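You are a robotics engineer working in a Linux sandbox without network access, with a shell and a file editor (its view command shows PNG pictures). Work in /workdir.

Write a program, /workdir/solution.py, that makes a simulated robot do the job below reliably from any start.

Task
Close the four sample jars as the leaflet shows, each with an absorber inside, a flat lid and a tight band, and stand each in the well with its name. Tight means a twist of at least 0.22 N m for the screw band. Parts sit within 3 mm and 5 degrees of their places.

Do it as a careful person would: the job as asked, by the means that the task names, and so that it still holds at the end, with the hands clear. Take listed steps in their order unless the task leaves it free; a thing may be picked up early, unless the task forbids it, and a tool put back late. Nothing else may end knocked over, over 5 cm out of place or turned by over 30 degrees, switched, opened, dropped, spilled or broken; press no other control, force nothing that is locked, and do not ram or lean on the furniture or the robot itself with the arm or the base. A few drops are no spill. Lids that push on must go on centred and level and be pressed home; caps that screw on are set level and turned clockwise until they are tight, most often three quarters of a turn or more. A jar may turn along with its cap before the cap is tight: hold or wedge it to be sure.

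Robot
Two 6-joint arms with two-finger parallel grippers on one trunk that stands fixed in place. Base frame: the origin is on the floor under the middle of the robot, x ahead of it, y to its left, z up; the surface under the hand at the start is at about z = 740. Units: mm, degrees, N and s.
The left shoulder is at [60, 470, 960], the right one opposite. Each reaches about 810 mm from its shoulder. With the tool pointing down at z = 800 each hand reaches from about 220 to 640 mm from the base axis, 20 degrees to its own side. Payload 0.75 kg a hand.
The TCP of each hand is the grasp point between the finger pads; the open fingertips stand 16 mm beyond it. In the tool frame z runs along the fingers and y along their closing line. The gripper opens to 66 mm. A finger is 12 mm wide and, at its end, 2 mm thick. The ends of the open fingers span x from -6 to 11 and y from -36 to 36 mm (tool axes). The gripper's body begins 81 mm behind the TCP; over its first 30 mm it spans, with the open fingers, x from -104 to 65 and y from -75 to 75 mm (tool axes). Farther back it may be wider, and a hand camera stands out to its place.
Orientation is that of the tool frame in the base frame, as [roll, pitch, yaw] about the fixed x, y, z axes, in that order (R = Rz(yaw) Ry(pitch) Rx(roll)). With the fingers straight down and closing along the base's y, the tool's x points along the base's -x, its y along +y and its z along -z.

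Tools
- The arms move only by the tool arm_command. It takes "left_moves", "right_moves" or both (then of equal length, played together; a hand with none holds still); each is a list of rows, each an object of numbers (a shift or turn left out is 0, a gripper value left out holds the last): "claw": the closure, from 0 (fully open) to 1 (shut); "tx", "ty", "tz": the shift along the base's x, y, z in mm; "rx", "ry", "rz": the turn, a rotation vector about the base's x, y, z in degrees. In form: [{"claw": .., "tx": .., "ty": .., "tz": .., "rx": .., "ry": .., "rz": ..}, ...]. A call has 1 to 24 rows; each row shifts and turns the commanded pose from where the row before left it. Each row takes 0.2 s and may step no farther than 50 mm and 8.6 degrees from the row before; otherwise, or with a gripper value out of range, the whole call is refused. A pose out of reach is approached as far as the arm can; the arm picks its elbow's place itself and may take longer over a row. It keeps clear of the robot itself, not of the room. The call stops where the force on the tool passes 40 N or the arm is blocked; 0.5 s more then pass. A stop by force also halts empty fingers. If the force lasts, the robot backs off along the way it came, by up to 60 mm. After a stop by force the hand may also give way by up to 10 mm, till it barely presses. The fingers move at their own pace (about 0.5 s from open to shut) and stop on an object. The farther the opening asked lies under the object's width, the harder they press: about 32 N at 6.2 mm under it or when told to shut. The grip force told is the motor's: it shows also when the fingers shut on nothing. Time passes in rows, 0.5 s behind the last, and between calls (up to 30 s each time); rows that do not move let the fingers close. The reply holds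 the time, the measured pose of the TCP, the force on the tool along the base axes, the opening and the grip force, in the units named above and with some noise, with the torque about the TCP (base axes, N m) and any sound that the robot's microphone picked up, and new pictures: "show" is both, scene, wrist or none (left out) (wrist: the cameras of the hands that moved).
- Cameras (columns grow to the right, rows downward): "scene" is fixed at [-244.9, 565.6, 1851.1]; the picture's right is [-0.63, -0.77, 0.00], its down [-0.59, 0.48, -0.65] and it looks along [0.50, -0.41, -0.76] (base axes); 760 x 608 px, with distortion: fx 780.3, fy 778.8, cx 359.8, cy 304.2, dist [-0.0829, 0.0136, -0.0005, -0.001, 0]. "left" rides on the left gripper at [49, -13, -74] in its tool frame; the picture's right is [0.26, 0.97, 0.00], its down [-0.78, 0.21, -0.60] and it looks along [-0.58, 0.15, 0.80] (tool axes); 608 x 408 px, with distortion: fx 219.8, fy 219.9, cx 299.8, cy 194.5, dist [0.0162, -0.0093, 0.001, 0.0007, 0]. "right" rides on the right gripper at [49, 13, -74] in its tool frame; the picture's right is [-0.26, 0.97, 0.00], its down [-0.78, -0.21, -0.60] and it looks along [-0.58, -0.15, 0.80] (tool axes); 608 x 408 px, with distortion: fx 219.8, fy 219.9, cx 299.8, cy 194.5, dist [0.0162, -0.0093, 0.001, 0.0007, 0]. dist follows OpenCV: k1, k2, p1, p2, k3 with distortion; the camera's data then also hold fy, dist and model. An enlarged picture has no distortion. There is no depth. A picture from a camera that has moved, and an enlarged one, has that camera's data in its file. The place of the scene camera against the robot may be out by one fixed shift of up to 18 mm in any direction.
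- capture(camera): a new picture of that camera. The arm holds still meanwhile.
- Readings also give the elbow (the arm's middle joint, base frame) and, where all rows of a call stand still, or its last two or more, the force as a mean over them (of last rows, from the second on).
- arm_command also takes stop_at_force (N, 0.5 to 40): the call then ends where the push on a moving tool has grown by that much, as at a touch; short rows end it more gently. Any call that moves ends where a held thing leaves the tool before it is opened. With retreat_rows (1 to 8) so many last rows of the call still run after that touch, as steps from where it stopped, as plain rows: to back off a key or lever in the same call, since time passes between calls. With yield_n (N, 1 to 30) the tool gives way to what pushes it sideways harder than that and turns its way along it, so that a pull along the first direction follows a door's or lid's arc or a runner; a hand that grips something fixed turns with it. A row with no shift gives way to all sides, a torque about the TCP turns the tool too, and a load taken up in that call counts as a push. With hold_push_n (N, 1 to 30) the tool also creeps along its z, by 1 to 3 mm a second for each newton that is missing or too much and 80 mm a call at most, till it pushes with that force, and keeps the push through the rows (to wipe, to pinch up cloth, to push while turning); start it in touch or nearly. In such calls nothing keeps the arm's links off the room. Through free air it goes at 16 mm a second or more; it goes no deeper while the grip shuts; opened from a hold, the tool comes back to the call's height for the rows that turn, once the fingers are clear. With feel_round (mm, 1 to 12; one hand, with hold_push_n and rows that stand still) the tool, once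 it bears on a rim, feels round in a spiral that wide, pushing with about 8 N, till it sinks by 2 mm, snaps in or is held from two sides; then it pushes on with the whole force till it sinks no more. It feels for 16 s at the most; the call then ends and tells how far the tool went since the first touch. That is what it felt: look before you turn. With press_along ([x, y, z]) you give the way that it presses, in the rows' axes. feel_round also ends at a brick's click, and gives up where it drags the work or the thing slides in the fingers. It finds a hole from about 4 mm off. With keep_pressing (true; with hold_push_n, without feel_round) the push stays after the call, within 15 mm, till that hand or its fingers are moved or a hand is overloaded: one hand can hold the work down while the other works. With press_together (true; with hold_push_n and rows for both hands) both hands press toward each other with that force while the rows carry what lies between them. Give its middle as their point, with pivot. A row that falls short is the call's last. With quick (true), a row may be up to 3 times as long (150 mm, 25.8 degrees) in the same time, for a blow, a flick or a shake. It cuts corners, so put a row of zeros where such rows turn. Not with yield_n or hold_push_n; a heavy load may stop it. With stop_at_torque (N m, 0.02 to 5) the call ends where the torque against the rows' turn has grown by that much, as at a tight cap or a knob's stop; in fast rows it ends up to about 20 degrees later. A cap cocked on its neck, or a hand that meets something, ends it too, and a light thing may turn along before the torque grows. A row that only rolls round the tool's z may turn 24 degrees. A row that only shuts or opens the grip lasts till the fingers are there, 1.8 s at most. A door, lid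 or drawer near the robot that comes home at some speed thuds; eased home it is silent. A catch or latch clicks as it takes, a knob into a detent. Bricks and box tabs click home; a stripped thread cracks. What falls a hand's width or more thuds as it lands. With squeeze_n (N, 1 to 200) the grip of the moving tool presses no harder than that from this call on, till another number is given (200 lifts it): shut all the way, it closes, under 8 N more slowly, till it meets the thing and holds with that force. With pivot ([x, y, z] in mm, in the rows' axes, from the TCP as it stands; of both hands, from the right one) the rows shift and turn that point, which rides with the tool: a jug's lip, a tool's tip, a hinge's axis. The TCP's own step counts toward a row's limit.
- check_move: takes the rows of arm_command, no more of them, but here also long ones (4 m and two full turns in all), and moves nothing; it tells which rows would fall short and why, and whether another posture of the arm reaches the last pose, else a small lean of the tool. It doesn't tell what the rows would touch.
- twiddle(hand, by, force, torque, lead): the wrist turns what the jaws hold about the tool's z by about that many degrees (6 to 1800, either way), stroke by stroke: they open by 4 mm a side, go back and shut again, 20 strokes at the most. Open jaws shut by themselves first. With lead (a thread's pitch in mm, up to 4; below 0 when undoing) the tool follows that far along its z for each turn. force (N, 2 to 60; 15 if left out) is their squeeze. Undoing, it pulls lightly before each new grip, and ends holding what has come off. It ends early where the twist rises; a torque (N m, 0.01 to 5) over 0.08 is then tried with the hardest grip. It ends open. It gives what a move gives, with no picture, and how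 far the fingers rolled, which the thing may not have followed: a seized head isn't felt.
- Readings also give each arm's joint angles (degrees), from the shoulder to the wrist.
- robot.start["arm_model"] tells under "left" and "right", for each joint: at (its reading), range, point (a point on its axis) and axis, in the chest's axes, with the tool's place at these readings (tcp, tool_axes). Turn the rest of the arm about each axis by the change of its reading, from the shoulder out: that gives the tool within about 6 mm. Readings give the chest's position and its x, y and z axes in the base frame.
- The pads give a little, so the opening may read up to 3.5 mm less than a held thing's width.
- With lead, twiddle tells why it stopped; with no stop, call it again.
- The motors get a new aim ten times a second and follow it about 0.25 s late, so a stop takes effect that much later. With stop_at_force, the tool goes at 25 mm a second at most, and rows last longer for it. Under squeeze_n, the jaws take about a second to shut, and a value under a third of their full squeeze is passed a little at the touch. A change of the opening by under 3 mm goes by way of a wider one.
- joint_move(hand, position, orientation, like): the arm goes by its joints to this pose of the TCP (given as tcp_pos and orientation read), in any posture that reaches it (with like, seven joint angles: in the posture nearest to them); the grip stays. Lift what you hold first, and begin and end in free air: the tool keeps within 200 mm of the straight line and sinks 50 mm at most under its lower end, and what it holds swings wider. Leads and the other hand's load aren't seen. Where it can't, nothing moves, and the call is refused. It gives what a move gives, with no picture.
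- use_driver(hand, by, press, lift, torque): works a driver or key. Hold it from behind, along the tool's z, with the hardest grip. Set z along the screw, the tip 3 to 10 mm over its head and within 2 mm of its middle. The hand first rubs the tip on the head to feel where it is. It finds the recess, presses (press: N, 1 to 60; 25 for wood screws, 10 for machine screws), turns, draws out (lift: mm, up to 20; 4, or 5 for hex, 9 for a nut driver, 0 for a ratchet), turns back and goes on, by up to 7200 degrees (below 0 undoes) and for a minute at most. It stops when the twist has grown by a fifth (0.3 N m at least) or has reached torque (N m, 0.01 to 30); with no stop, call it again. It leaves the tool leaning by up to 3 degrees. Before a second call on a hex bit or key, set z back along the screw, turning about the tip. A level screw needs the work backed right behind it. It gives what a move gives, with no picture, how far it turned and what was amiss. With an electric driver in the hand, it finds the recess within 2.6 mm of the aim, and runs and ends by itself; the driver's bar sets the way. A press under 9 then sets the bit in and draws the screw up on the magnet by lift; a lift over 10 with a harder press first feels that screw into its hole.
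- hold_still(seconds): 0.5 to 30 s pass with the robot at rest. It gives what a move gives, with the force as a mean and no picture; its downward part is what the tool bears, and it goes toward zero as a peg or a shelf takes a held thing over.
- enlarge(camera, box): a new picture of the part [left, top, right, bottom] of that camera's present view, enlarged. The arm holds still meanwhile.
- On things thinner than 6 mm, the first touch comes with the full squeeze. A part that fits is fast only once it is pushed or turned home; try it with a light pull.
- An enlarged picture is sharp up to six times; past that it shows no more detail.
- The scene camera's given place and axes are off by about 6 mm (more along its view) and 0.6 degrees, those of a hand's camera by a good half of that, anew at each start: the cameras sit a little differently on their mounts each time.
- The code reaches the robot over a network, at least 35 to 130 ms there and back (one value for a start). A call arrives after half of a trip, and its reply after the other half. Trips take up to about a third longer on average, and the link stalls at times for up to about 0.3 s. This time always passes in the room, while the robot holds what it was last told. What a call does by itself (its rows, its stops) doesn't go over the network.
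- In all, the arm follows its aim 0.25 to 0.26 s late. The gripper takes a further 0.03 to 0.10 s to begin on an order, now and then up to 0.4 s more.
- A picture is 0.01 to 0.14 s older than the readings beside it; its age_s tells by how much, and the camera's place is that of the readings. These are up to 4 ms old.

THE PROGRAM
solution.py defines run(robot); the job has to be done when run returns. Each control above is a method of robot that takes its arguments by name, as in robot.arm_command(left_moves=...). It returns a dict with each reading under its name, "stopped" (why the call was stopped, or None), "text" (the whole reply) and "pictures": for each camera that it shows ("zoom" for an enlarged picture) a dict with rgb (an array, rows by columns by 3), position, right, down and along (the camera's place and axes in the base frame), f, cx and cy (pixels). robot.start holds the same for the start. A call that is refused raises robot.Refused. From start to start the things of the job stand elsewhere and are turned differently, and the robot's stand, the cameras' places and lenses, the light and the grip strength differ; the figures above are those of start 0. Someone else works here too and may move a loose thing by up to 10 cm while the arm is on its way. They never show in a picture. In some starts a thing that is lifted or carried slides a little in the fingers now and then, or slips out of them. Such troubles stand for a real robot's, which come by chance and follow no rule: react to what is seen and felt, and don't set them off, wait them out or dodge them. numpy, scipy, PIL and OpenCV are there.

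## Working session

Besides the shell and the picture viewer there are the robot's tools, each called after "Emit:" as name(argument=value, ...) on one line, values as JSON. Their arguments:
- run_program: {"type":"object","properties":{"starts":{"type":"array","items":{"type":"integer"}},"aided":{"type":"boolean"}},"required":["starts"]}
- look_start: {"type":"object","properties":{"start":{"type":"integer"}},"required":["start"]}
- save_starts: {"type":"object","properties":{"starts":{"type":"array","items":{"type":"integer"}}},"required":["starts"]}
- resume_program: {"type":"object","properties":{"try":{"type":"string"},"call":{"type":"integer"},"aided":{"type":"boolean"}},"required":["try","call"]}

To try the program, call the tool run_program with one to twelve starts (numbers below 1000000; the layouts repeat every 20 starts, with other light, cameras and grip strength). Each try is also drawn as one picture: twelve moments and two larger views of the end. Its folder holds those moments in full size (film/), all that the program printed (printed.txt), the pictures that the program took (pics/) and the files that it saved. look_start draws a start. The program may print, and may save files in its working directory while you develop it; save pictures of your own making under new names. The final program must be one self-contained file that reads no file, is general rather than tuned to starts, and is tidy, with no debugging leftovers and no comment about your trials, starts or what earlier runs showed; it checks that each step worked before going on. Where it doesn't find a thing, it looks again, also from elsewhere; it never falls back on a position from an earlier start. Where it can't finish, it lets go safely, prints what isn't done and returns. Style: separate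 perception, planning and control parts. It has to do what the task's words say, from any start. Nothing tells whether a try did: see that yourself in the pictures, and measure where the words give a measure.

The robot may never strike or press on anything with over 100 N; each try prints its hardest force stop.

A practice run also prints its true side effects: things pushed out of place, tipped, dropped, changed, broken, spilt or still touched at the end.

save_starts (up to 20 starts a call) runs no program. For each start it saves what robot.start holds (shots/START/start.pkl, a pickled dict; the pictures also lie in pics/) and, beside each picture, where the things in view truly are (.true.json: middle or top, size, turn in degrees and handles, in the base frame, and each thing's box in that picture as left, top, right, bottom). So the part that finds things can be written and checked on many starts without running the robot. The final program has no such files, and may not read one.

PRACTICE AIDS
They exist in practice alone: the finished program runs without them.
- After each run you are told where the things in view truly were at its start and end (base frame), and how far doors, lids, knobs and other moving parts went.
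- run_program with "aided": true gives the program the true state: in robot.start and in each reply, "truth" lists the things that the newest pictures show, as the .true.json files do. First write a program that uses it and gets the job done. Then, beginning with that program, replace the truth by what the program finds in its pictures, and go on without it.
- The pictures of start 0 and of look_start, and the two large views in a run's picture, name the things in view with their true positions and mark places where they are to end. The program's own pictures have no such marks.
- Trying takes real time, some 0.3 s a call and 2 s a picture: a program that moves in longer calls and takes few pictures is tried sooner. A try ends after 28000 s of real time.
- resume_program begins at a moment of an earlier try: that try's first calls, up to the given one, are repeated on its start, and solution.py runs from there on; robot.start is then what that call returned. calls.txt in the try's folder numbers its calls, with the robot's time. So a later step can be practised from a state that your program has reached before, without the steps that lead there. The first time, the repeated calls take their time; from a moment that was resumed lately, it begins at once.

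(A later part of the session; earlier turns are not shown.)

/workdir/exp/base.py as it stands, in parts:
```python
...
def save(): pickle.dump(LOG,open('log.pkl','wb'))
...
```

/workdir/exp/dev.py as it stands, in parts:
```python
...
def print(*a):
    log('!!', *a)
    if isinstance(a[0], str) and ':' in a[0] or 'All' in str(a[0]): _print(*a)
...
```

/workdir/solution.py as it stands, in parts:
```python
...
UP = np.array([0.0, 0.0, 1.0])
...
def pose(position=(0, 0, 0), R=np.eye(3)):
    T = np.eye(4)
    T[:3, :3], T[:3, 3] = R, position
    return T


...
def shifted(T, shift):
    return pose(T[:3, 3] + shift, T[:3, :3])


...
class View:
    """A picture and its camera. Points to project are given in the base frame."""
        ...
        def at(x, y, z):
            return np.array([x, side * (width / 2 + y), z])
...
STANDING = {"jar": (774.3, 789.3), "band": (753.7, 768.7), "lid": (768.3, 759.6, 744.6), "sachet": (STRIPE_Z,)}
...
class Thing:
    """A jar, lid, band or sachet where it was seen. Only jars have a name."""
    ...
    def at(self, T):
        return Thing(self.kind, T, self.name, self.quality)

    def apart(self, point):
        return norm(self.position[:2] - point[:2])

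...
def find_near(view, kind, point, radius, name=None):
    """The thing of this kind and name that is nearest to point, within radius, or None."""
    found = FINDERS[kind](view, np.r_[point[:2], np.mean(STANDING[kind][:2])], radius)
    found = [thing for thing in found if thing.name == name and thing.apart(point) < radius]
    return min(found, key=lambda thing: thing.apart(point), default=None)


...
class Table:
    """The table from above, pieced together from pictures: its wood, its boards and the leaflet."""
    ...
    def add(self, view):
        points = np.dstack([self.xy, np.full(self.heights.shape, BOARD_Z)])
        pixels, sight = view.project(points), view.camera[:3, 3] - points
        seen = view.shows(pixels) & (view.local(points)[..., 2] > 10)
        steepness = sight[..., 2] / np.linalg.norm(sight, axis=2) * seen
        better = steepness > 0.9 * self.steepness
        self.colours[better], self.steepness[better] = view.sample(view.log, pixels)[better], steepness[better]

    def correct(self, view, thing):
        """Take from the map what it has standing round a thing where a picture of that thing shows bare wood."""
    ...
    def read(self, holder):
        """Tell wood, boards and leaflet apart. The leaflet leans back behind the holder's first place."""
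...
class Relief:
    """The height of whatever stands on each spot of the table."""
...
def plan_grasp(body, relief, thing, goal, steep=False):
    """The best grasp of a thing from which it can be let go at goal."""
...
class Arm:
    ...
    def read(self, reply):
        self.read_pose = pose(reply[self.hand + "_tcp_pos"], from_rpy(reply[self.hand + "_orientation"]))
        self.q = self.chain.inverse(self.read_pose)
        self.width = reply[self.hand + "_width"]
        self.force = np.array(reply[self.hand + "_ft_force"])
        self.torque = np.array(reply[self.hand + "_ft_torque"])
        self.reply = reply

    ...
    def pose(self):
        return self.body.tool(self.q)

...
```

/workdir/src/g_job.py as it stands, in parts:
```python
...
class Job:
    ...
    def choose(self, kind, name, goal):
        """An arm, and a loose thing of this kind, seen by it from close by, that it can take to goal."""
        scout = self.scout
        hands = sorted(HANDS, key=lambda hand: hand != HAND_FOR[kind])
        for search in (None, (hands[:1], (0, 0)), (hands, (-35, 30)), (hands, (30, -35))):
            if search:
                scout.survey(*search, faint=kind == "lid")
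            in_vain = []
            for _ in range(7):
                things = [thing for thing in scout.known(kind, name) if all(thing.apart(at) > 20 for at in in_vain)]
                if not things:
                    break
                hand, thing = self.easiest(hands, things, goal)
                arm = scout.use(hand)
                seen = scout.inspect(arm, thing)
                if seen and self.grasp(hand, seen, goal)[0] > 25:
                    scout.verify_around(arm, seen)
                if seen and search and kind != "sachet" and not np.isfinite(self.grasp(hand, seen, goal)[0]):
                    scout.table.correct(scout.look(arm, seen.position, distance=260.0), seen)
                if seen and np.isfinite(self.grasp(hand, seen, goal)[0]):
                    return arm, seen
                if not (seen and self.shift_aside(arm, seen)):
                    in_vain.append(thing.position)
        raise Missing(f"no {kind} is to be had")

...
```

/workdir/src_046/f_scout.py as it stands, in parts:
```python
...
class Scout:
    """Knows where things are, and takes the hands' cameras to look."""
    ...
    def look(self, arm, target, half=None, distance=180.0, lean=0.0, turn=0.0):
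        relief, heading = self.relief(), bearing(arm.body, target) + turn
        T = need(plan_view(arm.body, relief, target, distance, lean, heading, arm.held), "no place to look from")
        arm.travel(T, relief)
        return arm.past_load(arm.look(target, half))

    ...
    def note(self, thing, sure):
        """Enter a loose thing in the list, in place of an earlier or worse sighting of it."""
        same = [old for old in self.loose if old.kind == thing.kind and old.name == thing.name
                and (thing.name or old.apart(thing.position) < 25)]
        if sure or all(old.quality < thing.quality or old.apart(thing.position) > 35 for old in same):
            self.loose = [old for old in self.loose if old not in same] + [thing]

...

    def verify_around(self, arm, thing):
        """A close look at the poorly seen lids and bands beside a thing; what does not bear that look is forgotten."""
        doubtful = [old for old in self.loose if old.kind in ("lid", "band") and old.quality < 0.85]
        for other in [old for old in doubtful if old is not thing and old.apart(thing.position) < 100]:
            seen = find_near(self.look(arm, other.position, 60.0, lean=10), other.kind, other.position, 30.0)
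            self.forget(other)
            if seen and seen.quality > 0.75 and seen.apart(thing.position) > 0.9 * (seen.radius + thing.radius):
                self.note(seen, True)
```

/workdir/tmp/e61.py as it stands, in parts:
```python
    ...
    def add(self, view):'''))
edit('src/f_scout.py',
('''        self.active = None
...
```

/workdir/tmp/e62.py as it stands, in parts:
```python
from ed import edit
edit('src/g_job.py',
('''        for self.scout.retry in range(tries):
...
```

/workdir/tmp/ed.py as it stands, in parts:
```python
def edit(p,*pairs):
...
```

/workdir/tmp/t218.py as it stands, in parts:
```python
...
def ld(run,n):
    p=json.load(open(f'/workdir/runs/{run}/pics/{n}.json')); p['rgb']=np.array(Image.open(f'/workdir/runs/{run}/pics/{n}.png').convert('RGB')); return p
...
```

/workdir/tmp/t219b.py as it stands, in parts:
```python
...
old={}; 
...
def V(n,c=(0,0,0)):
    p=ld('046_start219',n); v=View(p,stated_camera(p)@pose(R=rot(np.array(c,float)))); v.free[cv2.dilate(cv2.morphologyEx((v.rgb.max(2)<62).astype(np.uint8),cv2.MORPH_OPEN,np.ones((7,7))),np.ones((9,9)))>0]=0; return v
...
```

View /workdir/tmp/tab219.png

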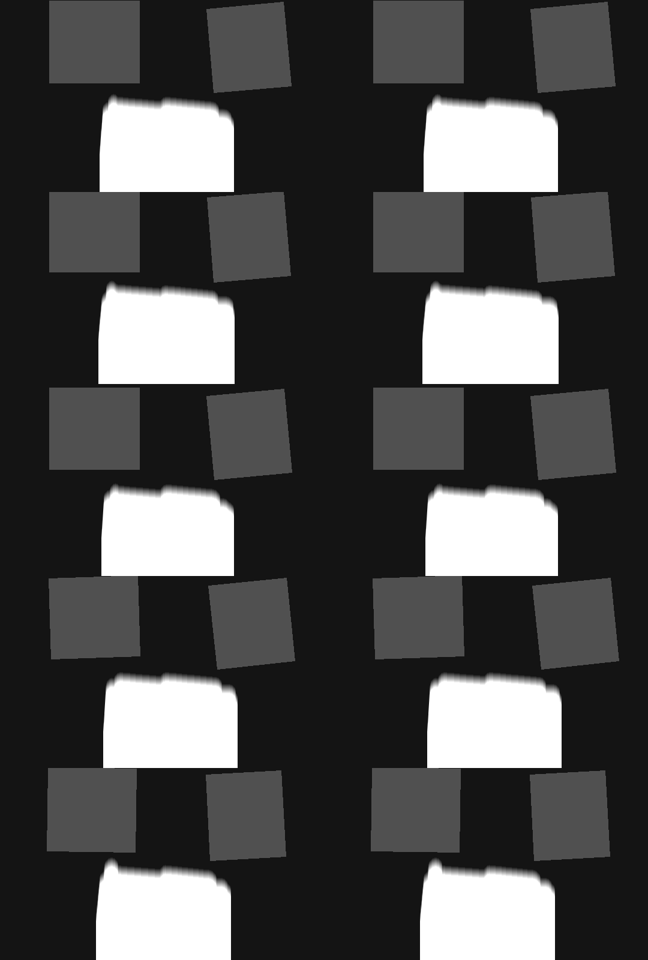

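```bash
cd /workdir/tmp && cat > t219c.py <<'E'
exec(open('t219b.py').read().split('for c in')[0])
T=Table()
for n in ns: T.add(V(n))
T.read(H); R=Relief(T,H,[])
for x in (607,615,622):
    print(x,[(z,round(float(plan_grasp(body,R,Thing('band',pose([x,-247,z])),np.array([400,29,825.]))[0]),1)) for z in (753.7,751,750,749,747.5)])
for n in ('886_zoom','897_zoom','920_zoom'):
    s=find_near(View(ld('046_start219',n)),'band',np.array([615,-247,754.]),30); print(n,s and (s.position,s.tilt,s.quality))
E
timeout 25 python t219c.py
python - <<'E'
from ed import edit
edit('src/g_job.py',
 ('''                    scout.table.correct(scout.look(arm, seen.position, distance=260.0), seen)
''','''                    seen = scout.reconsider(arm, seen)
'''))
edit('src/f_scout.py',
 ('''    def verify_around(self, arm, thing):''','''    def reconsider(self, arm, thing):
        """Mend what may keep a thing from being grasped: a height that seems too low, and false obstacles."""
        self.table.correct(self.look(arm, thing.position, distance=260.0), thing)
        self.loose = [old for old in self.loose if old.apart(thing.position) > 0.7 * (old.radius + thing.radius)]
        thing = thing.at(shifted(thing.pose, max(min(STANDING[thing.kind]) - thing.position[2], 0.0) * UP))
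        self.note(thing, True)
        return thing

    def verify_around(self, arm, thing):'''))
E
cd .. && ./mk.sh && awk 'length>120' solution.py | wc -l && python - <<'E'
import solution as s, numpy as np, types
sc=s.Scout.__new__(s.Scout); sc.table=types.SimpleNamespace(correct=lambda v,t:None); sc.look=lambda *a,**k:None
b=s.Thing('band',s.pose([615,-247,749.]),quality=1); sc.loose=[b,s.Thing('lid',s.pose([630,-247,768.])),s.Thing('lid',s.pose([530,-247,768.]))]
print(sc.reconsider(None,b).position,[(t.kind,t.position[0]) for t in sc.loose])
E
```

```text
607 [(753.7, 0.3), (751, 0.5), (750, 1.5), (749, 2.5), (747.5, 4.3)]
615 [(753.7, 0.3), (751, 0.5), (750, 1.5), (749, 2.5), (747.5, 4.3)]
622 [(753.7, 0.3), (751, 0.6), (750, 1.6), (749, 2.6), (747.5, 4.4)]
886_zoom (array([ 605.03, -247.86,  759.02]), 0.37164771713676314, np.float64(0.9459459459459459))
897_zoom (array([ 605.51, -246.95,  758.6 ]), 0.3896740544855206, np.float64(0.9638009049773756))
920_zoom (array([ 605.3 , -246.87,  758.48]), 0.3923092306815545, np.float64(0.9592760180995475))
0
[ 615.  -247.   753.7] [('lid', np.float64(530.0)), ('band', np.float64(615.0))]
```

Emit:
run_program(starts=[219,240,241,246,247,250,252,254,255,259,264])

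```text
start 219: the program ran to its end; ended at 2282 s after 1337 calls; force stops 0; side effects: none; picture: runs/047_start219/film.png
truly, at the start (base frame, mm): jar holder middle [479.0, 77.0, 753.0], turned 178.0 degrees; tomato jar middle [685.0, 425.0, 769.0], turned 113.0 degrees; small absorber sachet middle [568.0, 436.0, 760.0], turned -87.0 degrees; flat lid middle [451.0, -102.0, 766.0], turned -93.0 degrees; spinach jar middle [480.0, 341.0, 784.0], turned 177.0 degrees; small absorber sachet middle [571.0, 380.0, 760.0], turned -87.0 degrees; flat lid middle [540.0, -107.0, 766.0], turned -93.0 degrees; pumpkin jar middle [467.0, 518.0, 769.0], turned 179.0 degrees; small absorber sachet middle [574.0, 324.0, 760.0], turned -87.0 degrees; flat lid middle [536.0, -195.0, 766.0], turned -93.0 degrees; beet jar middle [324.0, 146.0, 769.0], turned 81.0 degrees; small absorber sachet middle [577.0, 268.0, 760.0], turned -87.0 degrees; flat lid middle [532.0, -284.0, 766.0], turned -93.0 degrees; screw band middle [352.0, -154.0, 762.0], turned -20.0 degrees; screw band middle [344.0, -310.0, 762.0], turned 49.0 degrees; screw band middle [443.0, -285.0, 762.0], turned -117.0 degrees
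truly, at the end (base frame, mm): jar holder middle [470.0, 74.0, 753.0], turned 175.0 degrees; tomato jar middle [510.0, 19.0, 779.0], turned 63.0 degrees; flat lid middle [511.0, 19.0, 807.0], turned -95.0 degrees; spinach jar middle [419.0, 27.0, 779.0], turned 111.0 degrees; flat lid middle [518.0, 107.0, 807.0], turned -65.0 degrees; pumpkin jar middle [518.0, 106.0, 779.0], turned 107.0 degrees; flat lid middle [426.0, 113.0, 807.0], turned -18.0 degrees; beet jar middle [427.0, 113.0, 779.0], turned 81.0 degrees; flat lid middle [419.0, 28.0, 807.0], turned -68.0 degrees; screw band middle [427.0, 113.0, 805.0], turned 94.0 degrees; screw band middle [419.0, 27.0, 805.0], turned 81.0 degrees; screw band middle [510.0, 19.0, 805.0], turned -53.0 degrees; screw band middle [518.0, 106.0, 805.0], turned -127.0 degrees; jar board middle [472.0, 348.0, 747.0], turned -87.0 degrees; lid board middle [447.0, -191.0, 752.0], turned -93.0 degrees
All four jars are closed and stand in their wells.

start 240: the program ran to its end; ended at 2324 s after 1359 calls; force stops 0; side effects: none; picture: runs/047_start240/film.png
truly, at the start (base frame, mm): jar holder middle [535.0, 75.0, 753.0], turned 96.0 degrees; tomato jar middle [360.0, 454.0, 777.0], turned 110.0 degrees; small absorber sachet middle [559.0, 396.0, 760.0], turned -90.0 degrees; flat lid middle [454.0, -150.0, 766.0], turned -89.0 degrees; spinach jar middle [343.0, 174.0, 778.0], turned -78.0 degrees; small absorber sachet middle [559.0, 340.0, 760.0], turned -90.0 degrees; flat lid middle [543.0, -148.0, 766.0], turned -89.0 degrees; pumpkin jar middle [474.0, 341.0, 784.0], turned 26.0 degrees; small absorber sachet middle [559.0, 284.0, 760.0], turned -90.0 degrees; flat lid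 middle [544.0, -237.0, 766.0], turned -89.0 degrees; beet jar middle [365.0, 347.0, 784.0], turned 176.0 degrees; small absorber sachet middle [559.0, 228.0, 760.0], turned -90.0 degrees; flat lid middle [545.0, -326.0, 766.0], turned -89.0 degrees; screw band middle [340.0, 67.0, 747.0], turned -33.0 degrees; screw band middle [428.0, -448.0, 747.0], turned 86.0 degrees; screw band middle [302.0, -384.0, 754.0], turned -71.0 degrees
truly, at the end (base frame, mm): jar holder middle [525.0, 73.0, 753.0], turned 94.0 degrees; tomato jar middle [475.0, 24.0, 779.0], turned -75.0 degrees; flat lid middle [563.0, 31.0, 807.0], turned -113.0 degrees; spinach jar middle [468.0, 115.0, 779.0], turned -146.0 degrees; flat lid middle [557.0, 121.0, 807.0], turned -144.0 degrees; pumpkin jar middle [563.0, 30.0, 779.0], turned -39.0 degrees; flat lid middle [468.0, 116.0, 807.0], turned -123.0 degrees; beet jar middle [556.0, 122.0, 779.0], turned 104.0 degrees; flat lid middle [475.0, 24.0, 807.0], turned -79.0 degrees; screw band middle [556.0, 122.0, 805.0], turned -169.0 degrees; screw band middle [563.0, 30.0, 805.0], turned 28.0 degrees; screw band middle [468.0, 115.0, 805.0], turned 65.0 degrees; screw band middle [475.0, 24.0, 805.0], turned 113.0 degrees; jar board middle [459.0, 312.0, 747.0], turned -90.0 degrees; lid board middle [455.0, -239.0, 752.0], turned -89.0 degrees
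Setback: the jar is no longer where it was.
All four jars are closed and stand in their wells.

start 241: the program ran to its end; ended at 1941 s after 1159 calls; force stops 0; side effects: none; picture: runs/047_start241/film.png
truly, at the start (base frame, mm): jar holder middle [411.0, 80.0, 753.0], turned 70.0 degrees; tomato jar middle [601.0, 176.0, 769.0], turned 54.0 degrees; small absorber sachet middle [592.0, 474.0, 760.0], turned -86.0 degrees; flat lid middle [514.0, -170.0, 766.0], turned -88.0 degrees; spinach jar middle [422.0, 321.0, 784.0], turned -116.0 degrees; small absorber sachet middle [596.0, 418.0, 760.0], turned -86.0 degrees; flat lid middle [603.0, -166.0, 766.0], turned -88.0 degrees; pumpkin jar middle [315.0, 340.0, 769.0], turned -98.0 degrees; small absorber sachet middle [600.0, 363.0, 760.0], turned -86.0 degrees; flat lid middle [606.0, -255.0, 766.0], turned -88.0 degrees; beet jar middle [474.0, 520.0, 778.0], turned 27.0 degrees; small absorber sachet middle [604.0, 307.0, 760.0], turned -86.0 degrees; flat lid middle [610.0, -344.0, 766.0], turned -88.0 degrees; screw band middle [536.0, -300.0, 762.0], turned 95.0 degrees; screw band middle [595.0, -425.0, 747.0], turned 131.0 degrees; screw band middle [389.0, -173.0, 762.0], turned -165.0 degrees
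truly, at the end (base frame, mm): jar holder middle [404.0, 74.0, 753.0], turned 71.0 degrees; tomato jar middle [339.0, 48.0, 779.0], turned -8.0 degrees; flat lid middle [423.0, 20.0, 807.0], turned -77.0 degrees; spinach jar middle [368.0, 134.0, 779.0], turned -169.0 degrees; flat lid middle [452.0, 107.0, 807.0], turned -116.0 degrees; pumpkin jar middle [423.0, 19.0, 779.0], turned -133.0 degrees; flat lid middle [368.0, 135.0, 807.0], turned -96.0 degrees; beet jar middle [452.0, 107.0, 779.0], turned -132.0 degrees; flat lid middle [340.0, 48.0, 807.0], turned -60.0 degrees; screw band middle [368.0, 134.0, 805.0], turned 156.0 degrees; screw band middle [452.0, 107.0, 805.0], turned 82.0 degrees; screw band middle [423.0, 19.0, 805.0], turned -177.0 degrees; screw band middle [339.0, 48.0, 805.0], turned -30.0 degrees; jar board middle [498.0, 383.0, 747.0], turned -86.0 degrees; lid board middle [517.0, -259.0, 752.0], turned -88.0 degrees
All four jars are closed and stand in their wells.

start 246: the program ran to its end; ended at 2060 s after 1231 calls; force stops 0; side effects: none; picture: runs/047_start246/film.png
truly, at the start (base frame, mm): jar holder middle [491.0, 45.0, 753.0], turned -8.0 degrees; tomato jar middle [337.0, 231.0, 769.0], turned 115.0 degrees; small absorber sachet middle [556.0, 475.0, 760.0], turned -77.0 degrees; flat lid middle [470.0, -132.0, 766.0], turned -90.0 degrees; spinach jar middle [476.0, 226.0, 777.0], turned 23.0 degrees; small absorber sachet middle [569.0, 421.0, 760.0], turned -77.0 degrees; flat lid middle [559.0, -132.0, 766.0], turned -90.0 degrees; pumpkin jar middle [486.0, 487.0, 784.0], turned 17.0 degrees; small absorber sachet middle [582.0, 366.0, 760.0], turned -77.0 degrees; flat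 lid middle [559.0, -221.0, 766.0], turned -90.0 degrees; beet jar middle [353.0, 336.0, 784.0], turned 89.0 degrees; small absorber sachet middle [595.0, 312.0, 760.0], turned -77.0 degrees; flat lid middle [559.0, -310.0, 766.0], turned -90.0 degrees; screw band middle [398.0, -392.0, 747.0], turned 164.0 degrees; screw band middle [574.0, -407.0, 747.0], turned -150.0 degrees; screw band middle [476.0, -243.0, 762.0], turned -104.0 degrees
truly, at the end (base frame, mm): jar holder middle [560.0, 33.0, 753.0], turned -9.0 degrees; tomato jar middle [522.0, 91.0, 779.0], turned 92.0 degrees; flat lid middle [599.0, -9.0, 807.0], turned -87.0 degrees; spinach jar middle [613.0, 77.0, 779.0], turned 20.0 degrees; flat lid middle [612.0, 78.0, 807.0], turned -140.0 degrees; pumpkin jar middle [509.0, 5.0, 779.0], turned -92.0 degrees; flat lid middle [522.0, 91.0, 807.0], turned -98.0 degrees; beet jar middle [599.0, -9.0, 779.0], turned 62.0 degrees; flat lid middle [508.0, 5.0, 807.0], turned -90.0 degrees; screw band middle [509.0, 5.0, 805.0], turned 112.0 degrees; screw band middle [522.0, 91.0, 805.0], turned 179.0 degrees; screw band middle [599.0, -9.0, 805.0], turned -122.0 degrees; screw band middle [613.0, 77.0, 805.0], turned -179.0 degrees; jar board middle [478.0, 370.0, 747.0], turned -76.0 degrees; lid board middle [470.0, -221.0, 752.0], turned -90.0 degrees
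Setback: the holder is no longer where it was.
All four jars are closed and stand in their wells.

start 247: the program ran to its end; ended at 2077 s after 1216 calls; force stops 0; side effects: none; picture: runs/047_start247/film.png
truly, at the start (base frame, mm): jar holder middle [483.0, 78.0, 753.0], turned -171.0 degrees; tomato jar middle [442.0, 497.0, 769.0], turned 153.0 degrees; small absorber sachet middle [563.0, 416.0, 760.0], turned -92.0 degrees; flat lid middle [520.0, -147.0, 766.0], turned -112.0 degrees; spinach jar middle [304.0, 452.0, 776.0], turned 113.0 degrees; small absorber sachet middle [561.0, 361.0, 760.0], turned -92.0 degrees; flat lid middle [603.0, -179.0, 766.0], turned -112.0 degrees; pumpkin jar middle [351.0, 299.0, 784.0], turned -57.0 degrees; small absorber sachet middle [559.0, 305.0, 760.0], turned -92.0 degrees; flat lid middle [570.0, -262.0, 766.0], turned -112.0 degrees; beet jar middle [585.0, 534.0, 769.0], turned 146.0 degrees; small absorber sachet middle [557.0, 249.0, 760.0], turned -92.0 degrees; flat lid middle [537.0, -345.0, 766.0], turned -112.0 degrees; screw band middle [319.0, 59.0, 747.0], turned -129.0 degrees; screw band middle [323.0, -351.0, 747.0], turned -165.0 degrees; screw band middle [436.0, -325.0, 762.0], turned 7.0 degrees
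truly, at the end (base frame, mm): jar holder middle [388.0, 86.0, 753.0], turned -168.0 degrees; tomato jar middle [443.0, 44.0, 779.0], turned 99.0 degrees; flat lid middle [336.0, 111.0, 807.0], turned -104.0 degrees; spinach jar middle [353.0, 26.0, 779.0], turned 117.0 degrees; flat lid middle [425.0, 130.0, 807.0], turned -132.0 degrees; pumpkin jar middle [425.0, 131.0, 779.0], turned -92.0 degrees; flat lid middle [443.0, 44.0, 807.0], turned -90.0 degrees; beet jar middle [335.0, 111.0, 779.0], turned 47.0 degrees; flat lid middle [353.0, 27.0, 807.0], turned -81.0 degrees; screw band middle [425.0, 131.0, 805.0], turned 144.0 degrees; screw band middle [353.0, 26.0, 805.0], turned 101.0 degrees; screw band middle [443.0, 44.0, 805.0], turned -24.0 degrees; screw band middle [335.0, 111.0, 805.0], turned -48.0 degrees; jar board middle [460.0, 337.0, 747.0], turned -92.0 degrees; lid board middle [487.0, -229.0, 752.0], turned -112.0 degrees
Setback: the holder is no longer where it was.
All four jars are closed and stand in their wells.

start 250: the program ran to its end; ended at 2034 s after 1218 calls; force stops 0; side effects: none; picture: runs/047_start250/film.png
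truly, at the start (base frame, mm): jar holder middle [546.0, 75.0, 753.0], turned -7.0 degrees; tomato jar middle [486.0, 297.0, 784.0], turned 95.0 degrees; small absorber sachet middle [575.0, 447.0, 760.0], turned -96.0 degrees; flat lid middle [506.0, -133.0, 766.0], turned -90.0 degrees; spinach jar middle [659.0, 442.0, 769.0], turned 5.0 degrees; small absorber sachet middle [569.0, 391.0, 760.0], turned -96.0 degrees; flat lid middle [595.0, -133.0, 766.0], turned -90.0 degrees; pumpkin jar middle [324.0, 166.0, 769.0], turned -115.0 degrees; small absorber sachet middle [563.0, 336.0, 760.0], turned -96.0 degrees; flat lid middle [596.0, -222.0, 766.0], turned -90.0 degrees; beet jar middle [347.0, 445.0, 784.0], turned 174.0 degrees; small absorber sachet middle [556.0, 280.0, 760.0], turned -96.0 degrees; flat lid middle [597.0, -311.0, 766.0], turned -90.0 degrees; screw band middle [362.0, -300.0, 758.0], turned -79.0 degrees; screw band middle [345.0, -11.0, 747.0], turned 4.0 degrees; screw band middle [311.0, -105.0, 747.0], turned 96.0 degrees
truly, at the end (base frame, mm): jar holder middle [533.0, 54.0, 753.0], turned -9.0 degrees; tomato jar middle [495.0, 113.0, 779.0], turned 53.0 degrees; flat lid middle [482.0, 27.0, 807.0], turned -84.0 degrees; spinach jar middle [586.0, 99.0, 779.0], turned -65.0 degrees; flat lid middle [586.0, 99.0, 807.0], turned -56.0 degrees; pumpkin jar middle [481.0, 27.0, 779.0], turned -156.0 degrees; flat lid middle [495.0, 113.0, 807.0], turned -43.0 degrees; beet jar middle [572.0, 12.0, 779.0], turned 104.0 degrees; flat lid middle [572.0, 12.0, 807.0], turned -54.0 degrees; screw band middle [481.0, 27.0, 805.0], turned -63.0 degrees; screw band middle [586.0, 99.0, 805.0], turned 47.0 degrees; screw band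 middle [495.0, 113.0, 805.0], turned 18.0 degrees; screw band middle [572.0, 12.0, 805.0], turned -141.0 degrees; jar board middle [466.0, 375.0, 747.0], turned -96.0 degrees; lid board middle [507.0, -222.0, 752.0], turned -90.0 degrees
Setback: the band is no longer where it was.
All four jars are closed and stand in their wells.

start 252: the program ran to its end; ended at 2215 s after 1292 calls; force stops 0; side effects: none; picture: runs/047_start252/film.png
truly, at the start (base frame, mm): jar holder middle [420.0, 35.0, 753.0], turned 93.0 degrees; tomato jar middle [399.0, 178.0, 776.0], turned -22.0 degrees; small absorber sachet middle [474.0, 423.0, 760.0], turned -80.0 degrees; flat lid middle [401.0, -173.0, 766.0], turned -86.0 degrees; spinach jar middle [303.0, 320.0, 784.0], turned -133.0 degrees; small absorber sachet middle [483.0, 368.0, 760.0], turned -80.0 degrees; flat lid middle [490.0, -166.0, 766.0], turned -86.0 degrees; pumpkin jar middle [240.0, 58.0, 769.0], turned -78.0 degrees; small absorber sachet middle [493.0, 313.0, 760.0], turned -80.0 degrees; flat lid middle [497.0, -255.0, 766.0], turned -86.0 degrees; beet jar middle [285.0, 213.0, 784.0], turned 41.0 degrees; small absorber sachet middle [502.0, 258.0, 760.0], turned -80.0 degrees; flat lid middle [504.0, -343.0, 766.0], turned -86.0 degrees; screw band middle [409.0, -243.0, 762.0], turned -89.0 degrees; screw band middle [291.0, -303.0, 762.0], turned 116.0 degrees; screw band middle [428.0, -373.0, 762.0], turned 23.0 degrees
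truly, at the end (base frame, mm): jar holder middle [421.0, 45.0, 753.0], turned 93.0 degrees; tomato jar middle [370.0, -2.0, 779.0], turned -19.0 degrees; flat lid middle [371.0, -3.0, 807.0], turned -84.0 degrees; spinach jar middle [367.0, 89.0, 779.0], turned -175.0 degrees; flat lid middle [453.0, 94.0, 807.0], turned -118.0 degrees; pumpkin jar middle [458.0, 2.0, 779.0], turned -146.0 degrees; flat lid middle [368.0, 89.0, 807.0], turned -97.0 degrees; beet jar middle [454.0, 94.0, 779.0], turned 35.0 degrees; flat lid middle [459.0, 1.0, 807.0], turned -80.0 degrees; screw band middle [454.0, 94.0, 805.0], turned -112.0 degrees; screw band middle [370.0, -2.0, 805.0], turned 67.0 degrees; screw band middle [458.0, 2.0, 805.0], turned -7.0 degrees; screw band middle [367.0, 89.0, 805.0], turned 129.0 degrees; jar board middle [390.0, 324.0, 747.0], turned -80.0 degrees; lid board middle [408.0, -262.0, 752.0], turned -86.0 degrees
All four jars are closed and stand in their wells.

start 254: the program ran to its end; ended at 2268 s after 1353 calls; force stops 0; side effects: none; picture: runs/047_start254/film.png
truly, at the start (base frame, mm): jar holder middle [497.0, 82.0, 753.0], turned -97.0 degrees; tomato jar middle [505.0, 357.0, 784.0], turned 2.0 degrees; small absorber sachet middle [605.0, 429.0, 760.0], turned -88.0 degrees; flat lid middle [449.0, -164.0, 766.0], turned -74.0 degrees; spinach jar middle [501.0, 431.0, 784.0], turned 8.0 degrees; small absorber sachet middle [607.0, 373.0, 760.0], turned -88.0 degrees; flat lid middle [535.0, -139.0, 766.0], turned -74.0 degrees; pumpkin jar middle [341.0, 119.0, 769.0], turned 88.0 degrees; small absorber sachet middle [609.0, 317.0, 760.0], turned -88.0 degrees; flat lid middle [559.0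, -225.0, 766.0], turned -74.0 degrees; beet jar middle [410.0, 423.0, 784.0], turned 40.0 degrees; small absorber sachet middle [611.0, 261.0, 760.0], turned -88.0 degrees; flat lid middle [583.0, -311.0, 766.0], turned -74.0 degrees; screw band middle [353.0, -388.0, 756.0], turned 32.0 degrees; screw band middle [329.0, -18.0, 747.0], turned 133.0 degrees; screw band middle [337.0, -289.0, 759.0], turned -23.0 degrees
truly, at the end (base frame, mm): jar holder middle [487.0, 77.0, 753.0], turned -97.0 degrees; tomato jar middle [543.0, 117.0, 779.0], turned -66.0 degrees; flat lid middle [445.0, 36.0, 807.0], turned -88.0 degrees; spinach jar middle [532.0, 25.0, 779.0], turned -33.0 degrees; flat lid middle [543.0, 116.0, 807.0], turned -141.0 degrees; pumpkin jar middle [456.0, 126.0, 779.0], turned 64.0 degrees; flat lid middle [456.0, 126.0, 807.0], turned -115.0 degrees; beet jar middle [445.0, 36.0, 779.0], turned -49.0 degrees; flat lid middle [532.0, 26.0, 807.0], turned -86.0 degrees; screw band middle [445.0, 36.0, 805.0], turned 148.0 degrees; screw band middle [543.0, 117.0, 805.0], turned 1.0 degrees; screw band middle [456.0, 126.0, 805.0], turned 177.0 degrees; screw band middle [532.0, 25.0, 805.0], turned 116.0 degrees; jar board middle [507.0, 341.0, 747.0], turned -88.0 degrees; lid board middle [473.0, -249.0, 752.0], turned -74.0 degrees
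Setback: the jar is no longer where it was.
All four jars are closed and stand in their wells.

start 255: the program ran to its end; ended at 2090 s after 1235 calls; force stops 0; side effects: none; picture: runs/047_start255/film.png
truly, at the start (base frame, mm): jar holder middle [531.0, 119.0, 753.0], turned 170.0 degrees; tomato jar middle [328.0, 130.0, 769.0], turned 142.0 degrees; small absorber sachet middle [565.0, 501.0, 760.0], turned -75.0 degrees; flat lid middle [498.0, -103.0, 766.0], turned -91.0 degrees; spinach jar middle [360.0, 278.0, 777.0], turned -49.0 degrees; small absorber sachet middle [580.0, 447.0, 760.0], turned -75.0 degrees; flat lid middle [587.0, -103.0, 766.0], turned -91.0 degrees; pumpkin jar middle [532.0, 343.0, 784.0], turned 28.0 degrees; small absorber sachet middle [594.0, 393.0, 760.0], turned -75.0 degrees; flat lid middle [586.0, -192.0, 766.0], turned -91.0 degrees; beet jar middle [641.0, 472.0, 769.0], turned -137.0 degrees; small absorber sachet middle [609.0, 338.0, 760.0], turned -75.0 degrees; flat lid middle [585.0, -281.0, 766.0], turned -91.0 degrees; screw band middle [489.0, -223.0, 762.0], turned 172.0 degrees; screw band middle [666.0, -266.0, 747.0], turned -104.0 degrees; screw band middle [386.0, -100.0, 762.0], turned 49.0 degrees
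truly, at the end (base frame, mm): jar holder middle [523.0, 95.0, 753.0], turned 169.0 degrees; tomato jar middle [558.0, 36.0, 779.0], turned 122.0 degrees; flat lid middle [467.0, 54.0, 807.0], turned -82.0 degrees; spinach jar middle [468.0, 53.0, 779.0], turned -132.0 degrees; flat lid middle [573.0, 123.0, 807.0], turned -68.0 degrees; pumpkin jar middle [574.0, 123.0, 779.0], turned -41.0 degrees; flat lid middle [483.0, 139.0, 807.0], turned -51.0 degrees; beet jar middle [484.0, 139.0, 779.0], turned 158.0 degrees; flat lid middle [558.0, 35.0, 807.0], turned -78.0 degrees; screw band middle [558.0, 36.0, 805.0], turned -154.0 degrees; screw band middle [574.0, 123.0, 805.0], turned -76.0 degrees; screw band middle [484.0, 139.0, 805.0], turned 83.0 degrees; screw band middle [468.0, 53.0, 805.0], turned -106.0 degrees; jar board middle [490.0, 394.0, 747.0], turned -75.0 degrees; lid board middle [497.0, -192.0, 752.0], turned -91.0 degrees
All four jars are closed and stand in their wells.

start 259: the program ran to its end; ended at 2010 s after 1202 calls; force stops 0; side effects: none; picture: runs/047_start259/film.png
truly, at the start (base frame, mm): jar holder middle [479.0, 77.0, 753.0], turned 178.0 degrees; tomato jar middle [685.0, 425.0, 769.0], turned 113.0 degrees; small absorber sachet middle [568.0, 436.0, 760.0], turned -87.0 degrees; flat lid middle [451.0, -103.0, 766.0], turned -93.0 degrees; spinach jar middle [480.0, 341.0, 784.0], turned 176.0 degrees; small absorber sachet middle [571.0, 380.0, 760.0], turned -87.0 degrees; flat lid middle [540.0, -107.0, 766.0], turned -93.0 degrees; pumpkin jar middle [467.0, 518.0, 769.0], turned 179.0 degrees; small absorber sachet middle [574.0, 324.0, 760.0], turned -87.0 degrees; flat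 lid middle [536.0, -196.0, 766.0], turned -93.0 degrees; beet jar middle [324.0, 146.0, 769.0], turned 81.0 degrees; small absorber sachet middle [577.0, 268.0, 760.0], turned -87.0 degrees; flat lid middle [532.0, -285.0, 766.0], turned -93.0 degrees; screw band middle [352.0, -154.0, 762.0], turned -20.0 degrees; screw band middle [344.0, -310.0, 762.0], turned 49.0 degrees; screw band middle [443.0, -285.0, 762.0], turned -117.0 degrees
truly, at the end (base frame, mm): jar holder middle [470.0, 79.0, 753.0], turned 176.0 degrees; tomato jar middle [511.0, 24.0, 779.0], turned 25.0 degrees; flat lid middle [512.0, 24.0, 807.0], turned -138.0 degrees; spinach jar middle [420.0, 31.0, 779.0], turned 93.0 degrees; flat lid middle [518.0, 111.0, 807.0], turned -70.0 degrees; pumpkin jar middle [518.0, 112.0, 779.0], turned 98.0 degrees; flat lid middle [426.0, 118.0, 807.0], turned -65.0 degrees; beet jar middle [426.0, 118.0, 779.0], turned 21.0 degrees; flat lid middle [420.0, 32.0, 807.0], turned -87.0 degrees; screw band middle [511.0, 24.0, 805.0], turned -29.0 degrees; screw band middle [420.0, 31.0, 805.0], turned 49.0 degrees; screw band middle [426.0, 118.0, 805.0], turned -62.0 degrees; screw band middle [518.0, 112.0, 805.0], turned -136.0 degrees; jar board middle [472.0, 347.0, 747.0], turned -87.0 degrees; lid board middle [447.0, -192.0, 752.0], turned -93.0 degrees
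All four jars are closed and stand in their wells.

start 264: the program ran to its end; ended at 2420 s after 1391 calls; force stops 0; side effects: none; picture: runs/047_start264/film.png
truly, at the start (base frame, mm): jar holder middle [548.0, 75.0, 753.0], turned -86.0 degrees; tomato jar middle [452.0, 342.0, 784.0], turned -174.0 degrees; small absorber sachet middle [613.0, 415.0, 760.0], turned -104.0 degrees; flat lid middle [434.0, -117.0, 766.0], turned -83.0 degrees; spinach jar middle [491.0, 511.0, 776.0], turned 76.0 degrees; small absorber sachet middle [599.0, 361.0, 760.0], turned -104.0 degrees; flat lid middle [523.0, -107.0, 766.0], turned -83.0 degrees; pumpkin jar middle [453.0, 218.0, 776.0], turned -90.0 degrees; small absorber sachet middle [585.0, 307.0, 760.0], turned -104.0 degrees; flat lid middle [533.0, -195.0, 766.0], turned -83.0 degrees; beet jar middle [345.0, 254.0, 778.0], turned -21.0 degrees; small absorber sachet middle [572.0, 252.0, 760.0], turned -104.0 degrees; flat lid middle [544.0, -283.0, 766.0], turned -83.0 degrees; screw band middle [666.0, -288.0, 747.0], turned 157.0 degrees; screw band middle [384.0, 59.0, 747.0], turned -109.0 degrees; screw band middle [442.0, -286.0, 762.0], turned 157.0 degrees
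truly, at the end (base frame, mm): jar holder middle [535.0, 66.0, 753.0], turned -86.0 degrees; tomato jar middle [583.0, 115.0, 779.0], turned 149.0 degrees; flat lid middle [501.0, 18.0, 807.0], turned -102.0 degrees; spinach jar middle [589.0, 23.0, 779.0], turned -65.0 degrees; flat lid middle [584.0, 115.0, 807.0], turned -103.0 degrees; pumpkin jar middle [495.0, 109.0, 779.0], turned -73.0 degrees; flat lid middle [496.0, 109.0, 807.0], turned -94.0 degrees; beet jar middle [501.0, 18.0, 779.0], turned -12.0 degrees; flat lid middle [589.0, 23.0, 807.0], turned -62.0 degrees; screw band middle [495.0, 109.0, 805.0], turned 153.0 degrees; screw band middle [583.0, 115.0, 805.0], turned -52.0 degrees; screw band middle [589.0, 23.0, 805.0], turned -145.0 degrees; screw band middle [501.0, 18.0, 805.0], turned 168.0 degrees; jar board middle [495.0, 358.0, 747.0], turned -104.0 degrees; lid board middle [445.0, -206.0, 752.0], turned -83.0 degrees
All four jars are closed and stand in their wells.
```

```bash
cd /workdir && cmp solution.py runs/047_start264/solution.py && echo same; python - <<'E'
from PIL import Image
import glob
W=Image.new('RGB',(5*380,2*304))
for r,s in enumerate(('246','247')):
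    fs=sorted(glob.glob(f'runs/047_start{s}/film/*.png'))
    for c,f in enumerate(fs[:4]+fs[-1:]):
        W.paste(Image.open(f).convert('RGB').resize((380,304)),(c*380,r*304))
    print([f.split('/')[-1] for f in fs[:4]+fs[-1:]])
W.save('tmp/last.png')
E
```

```text
same
['00_0s.png', '01_53s.png', '02_127s.png', '03_208s.png', '11_2060s.png']
['00_0s.png', '01_54s.png', '02_131s.png', '03_209s.png', '11_2077s.png']
```

View /workdir/tmp/last.png

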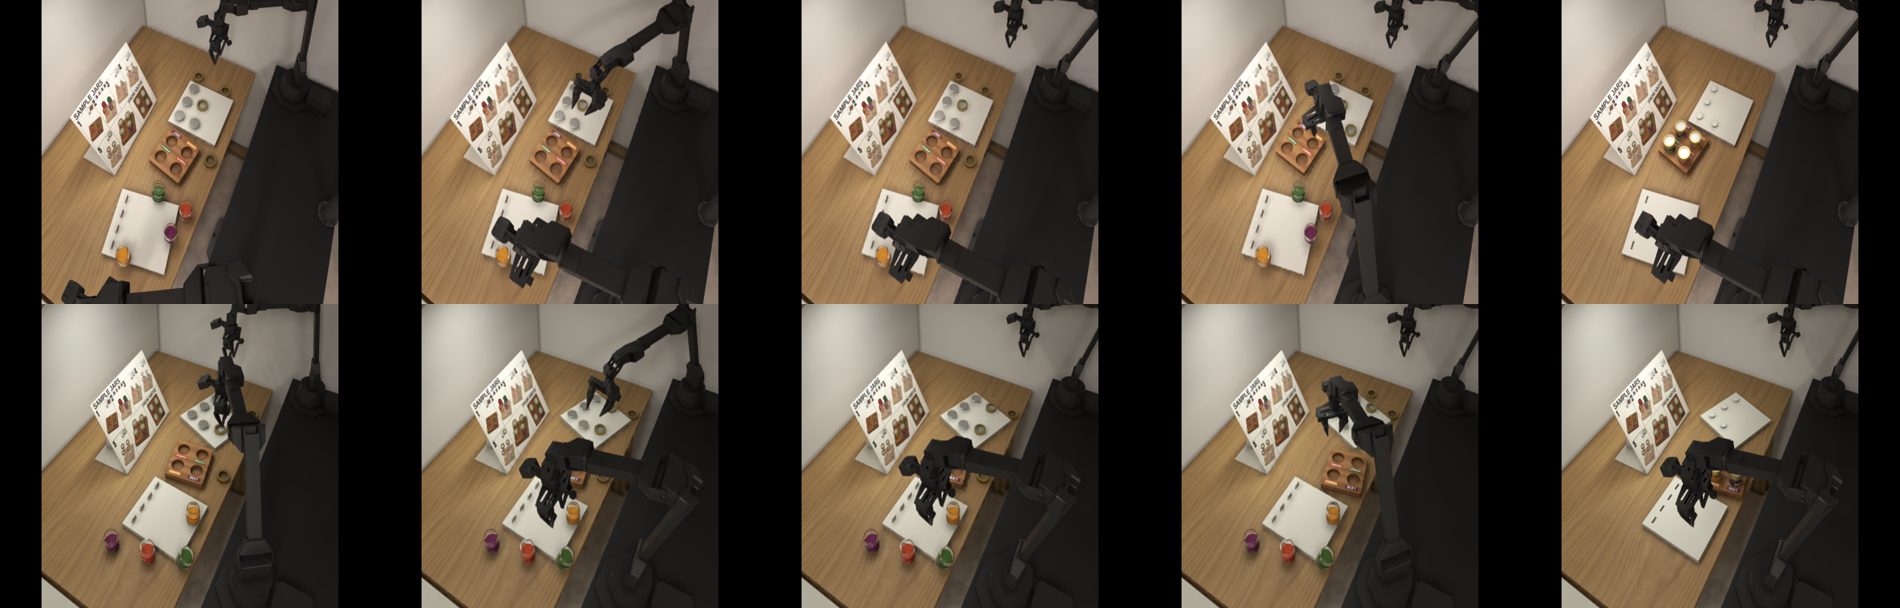

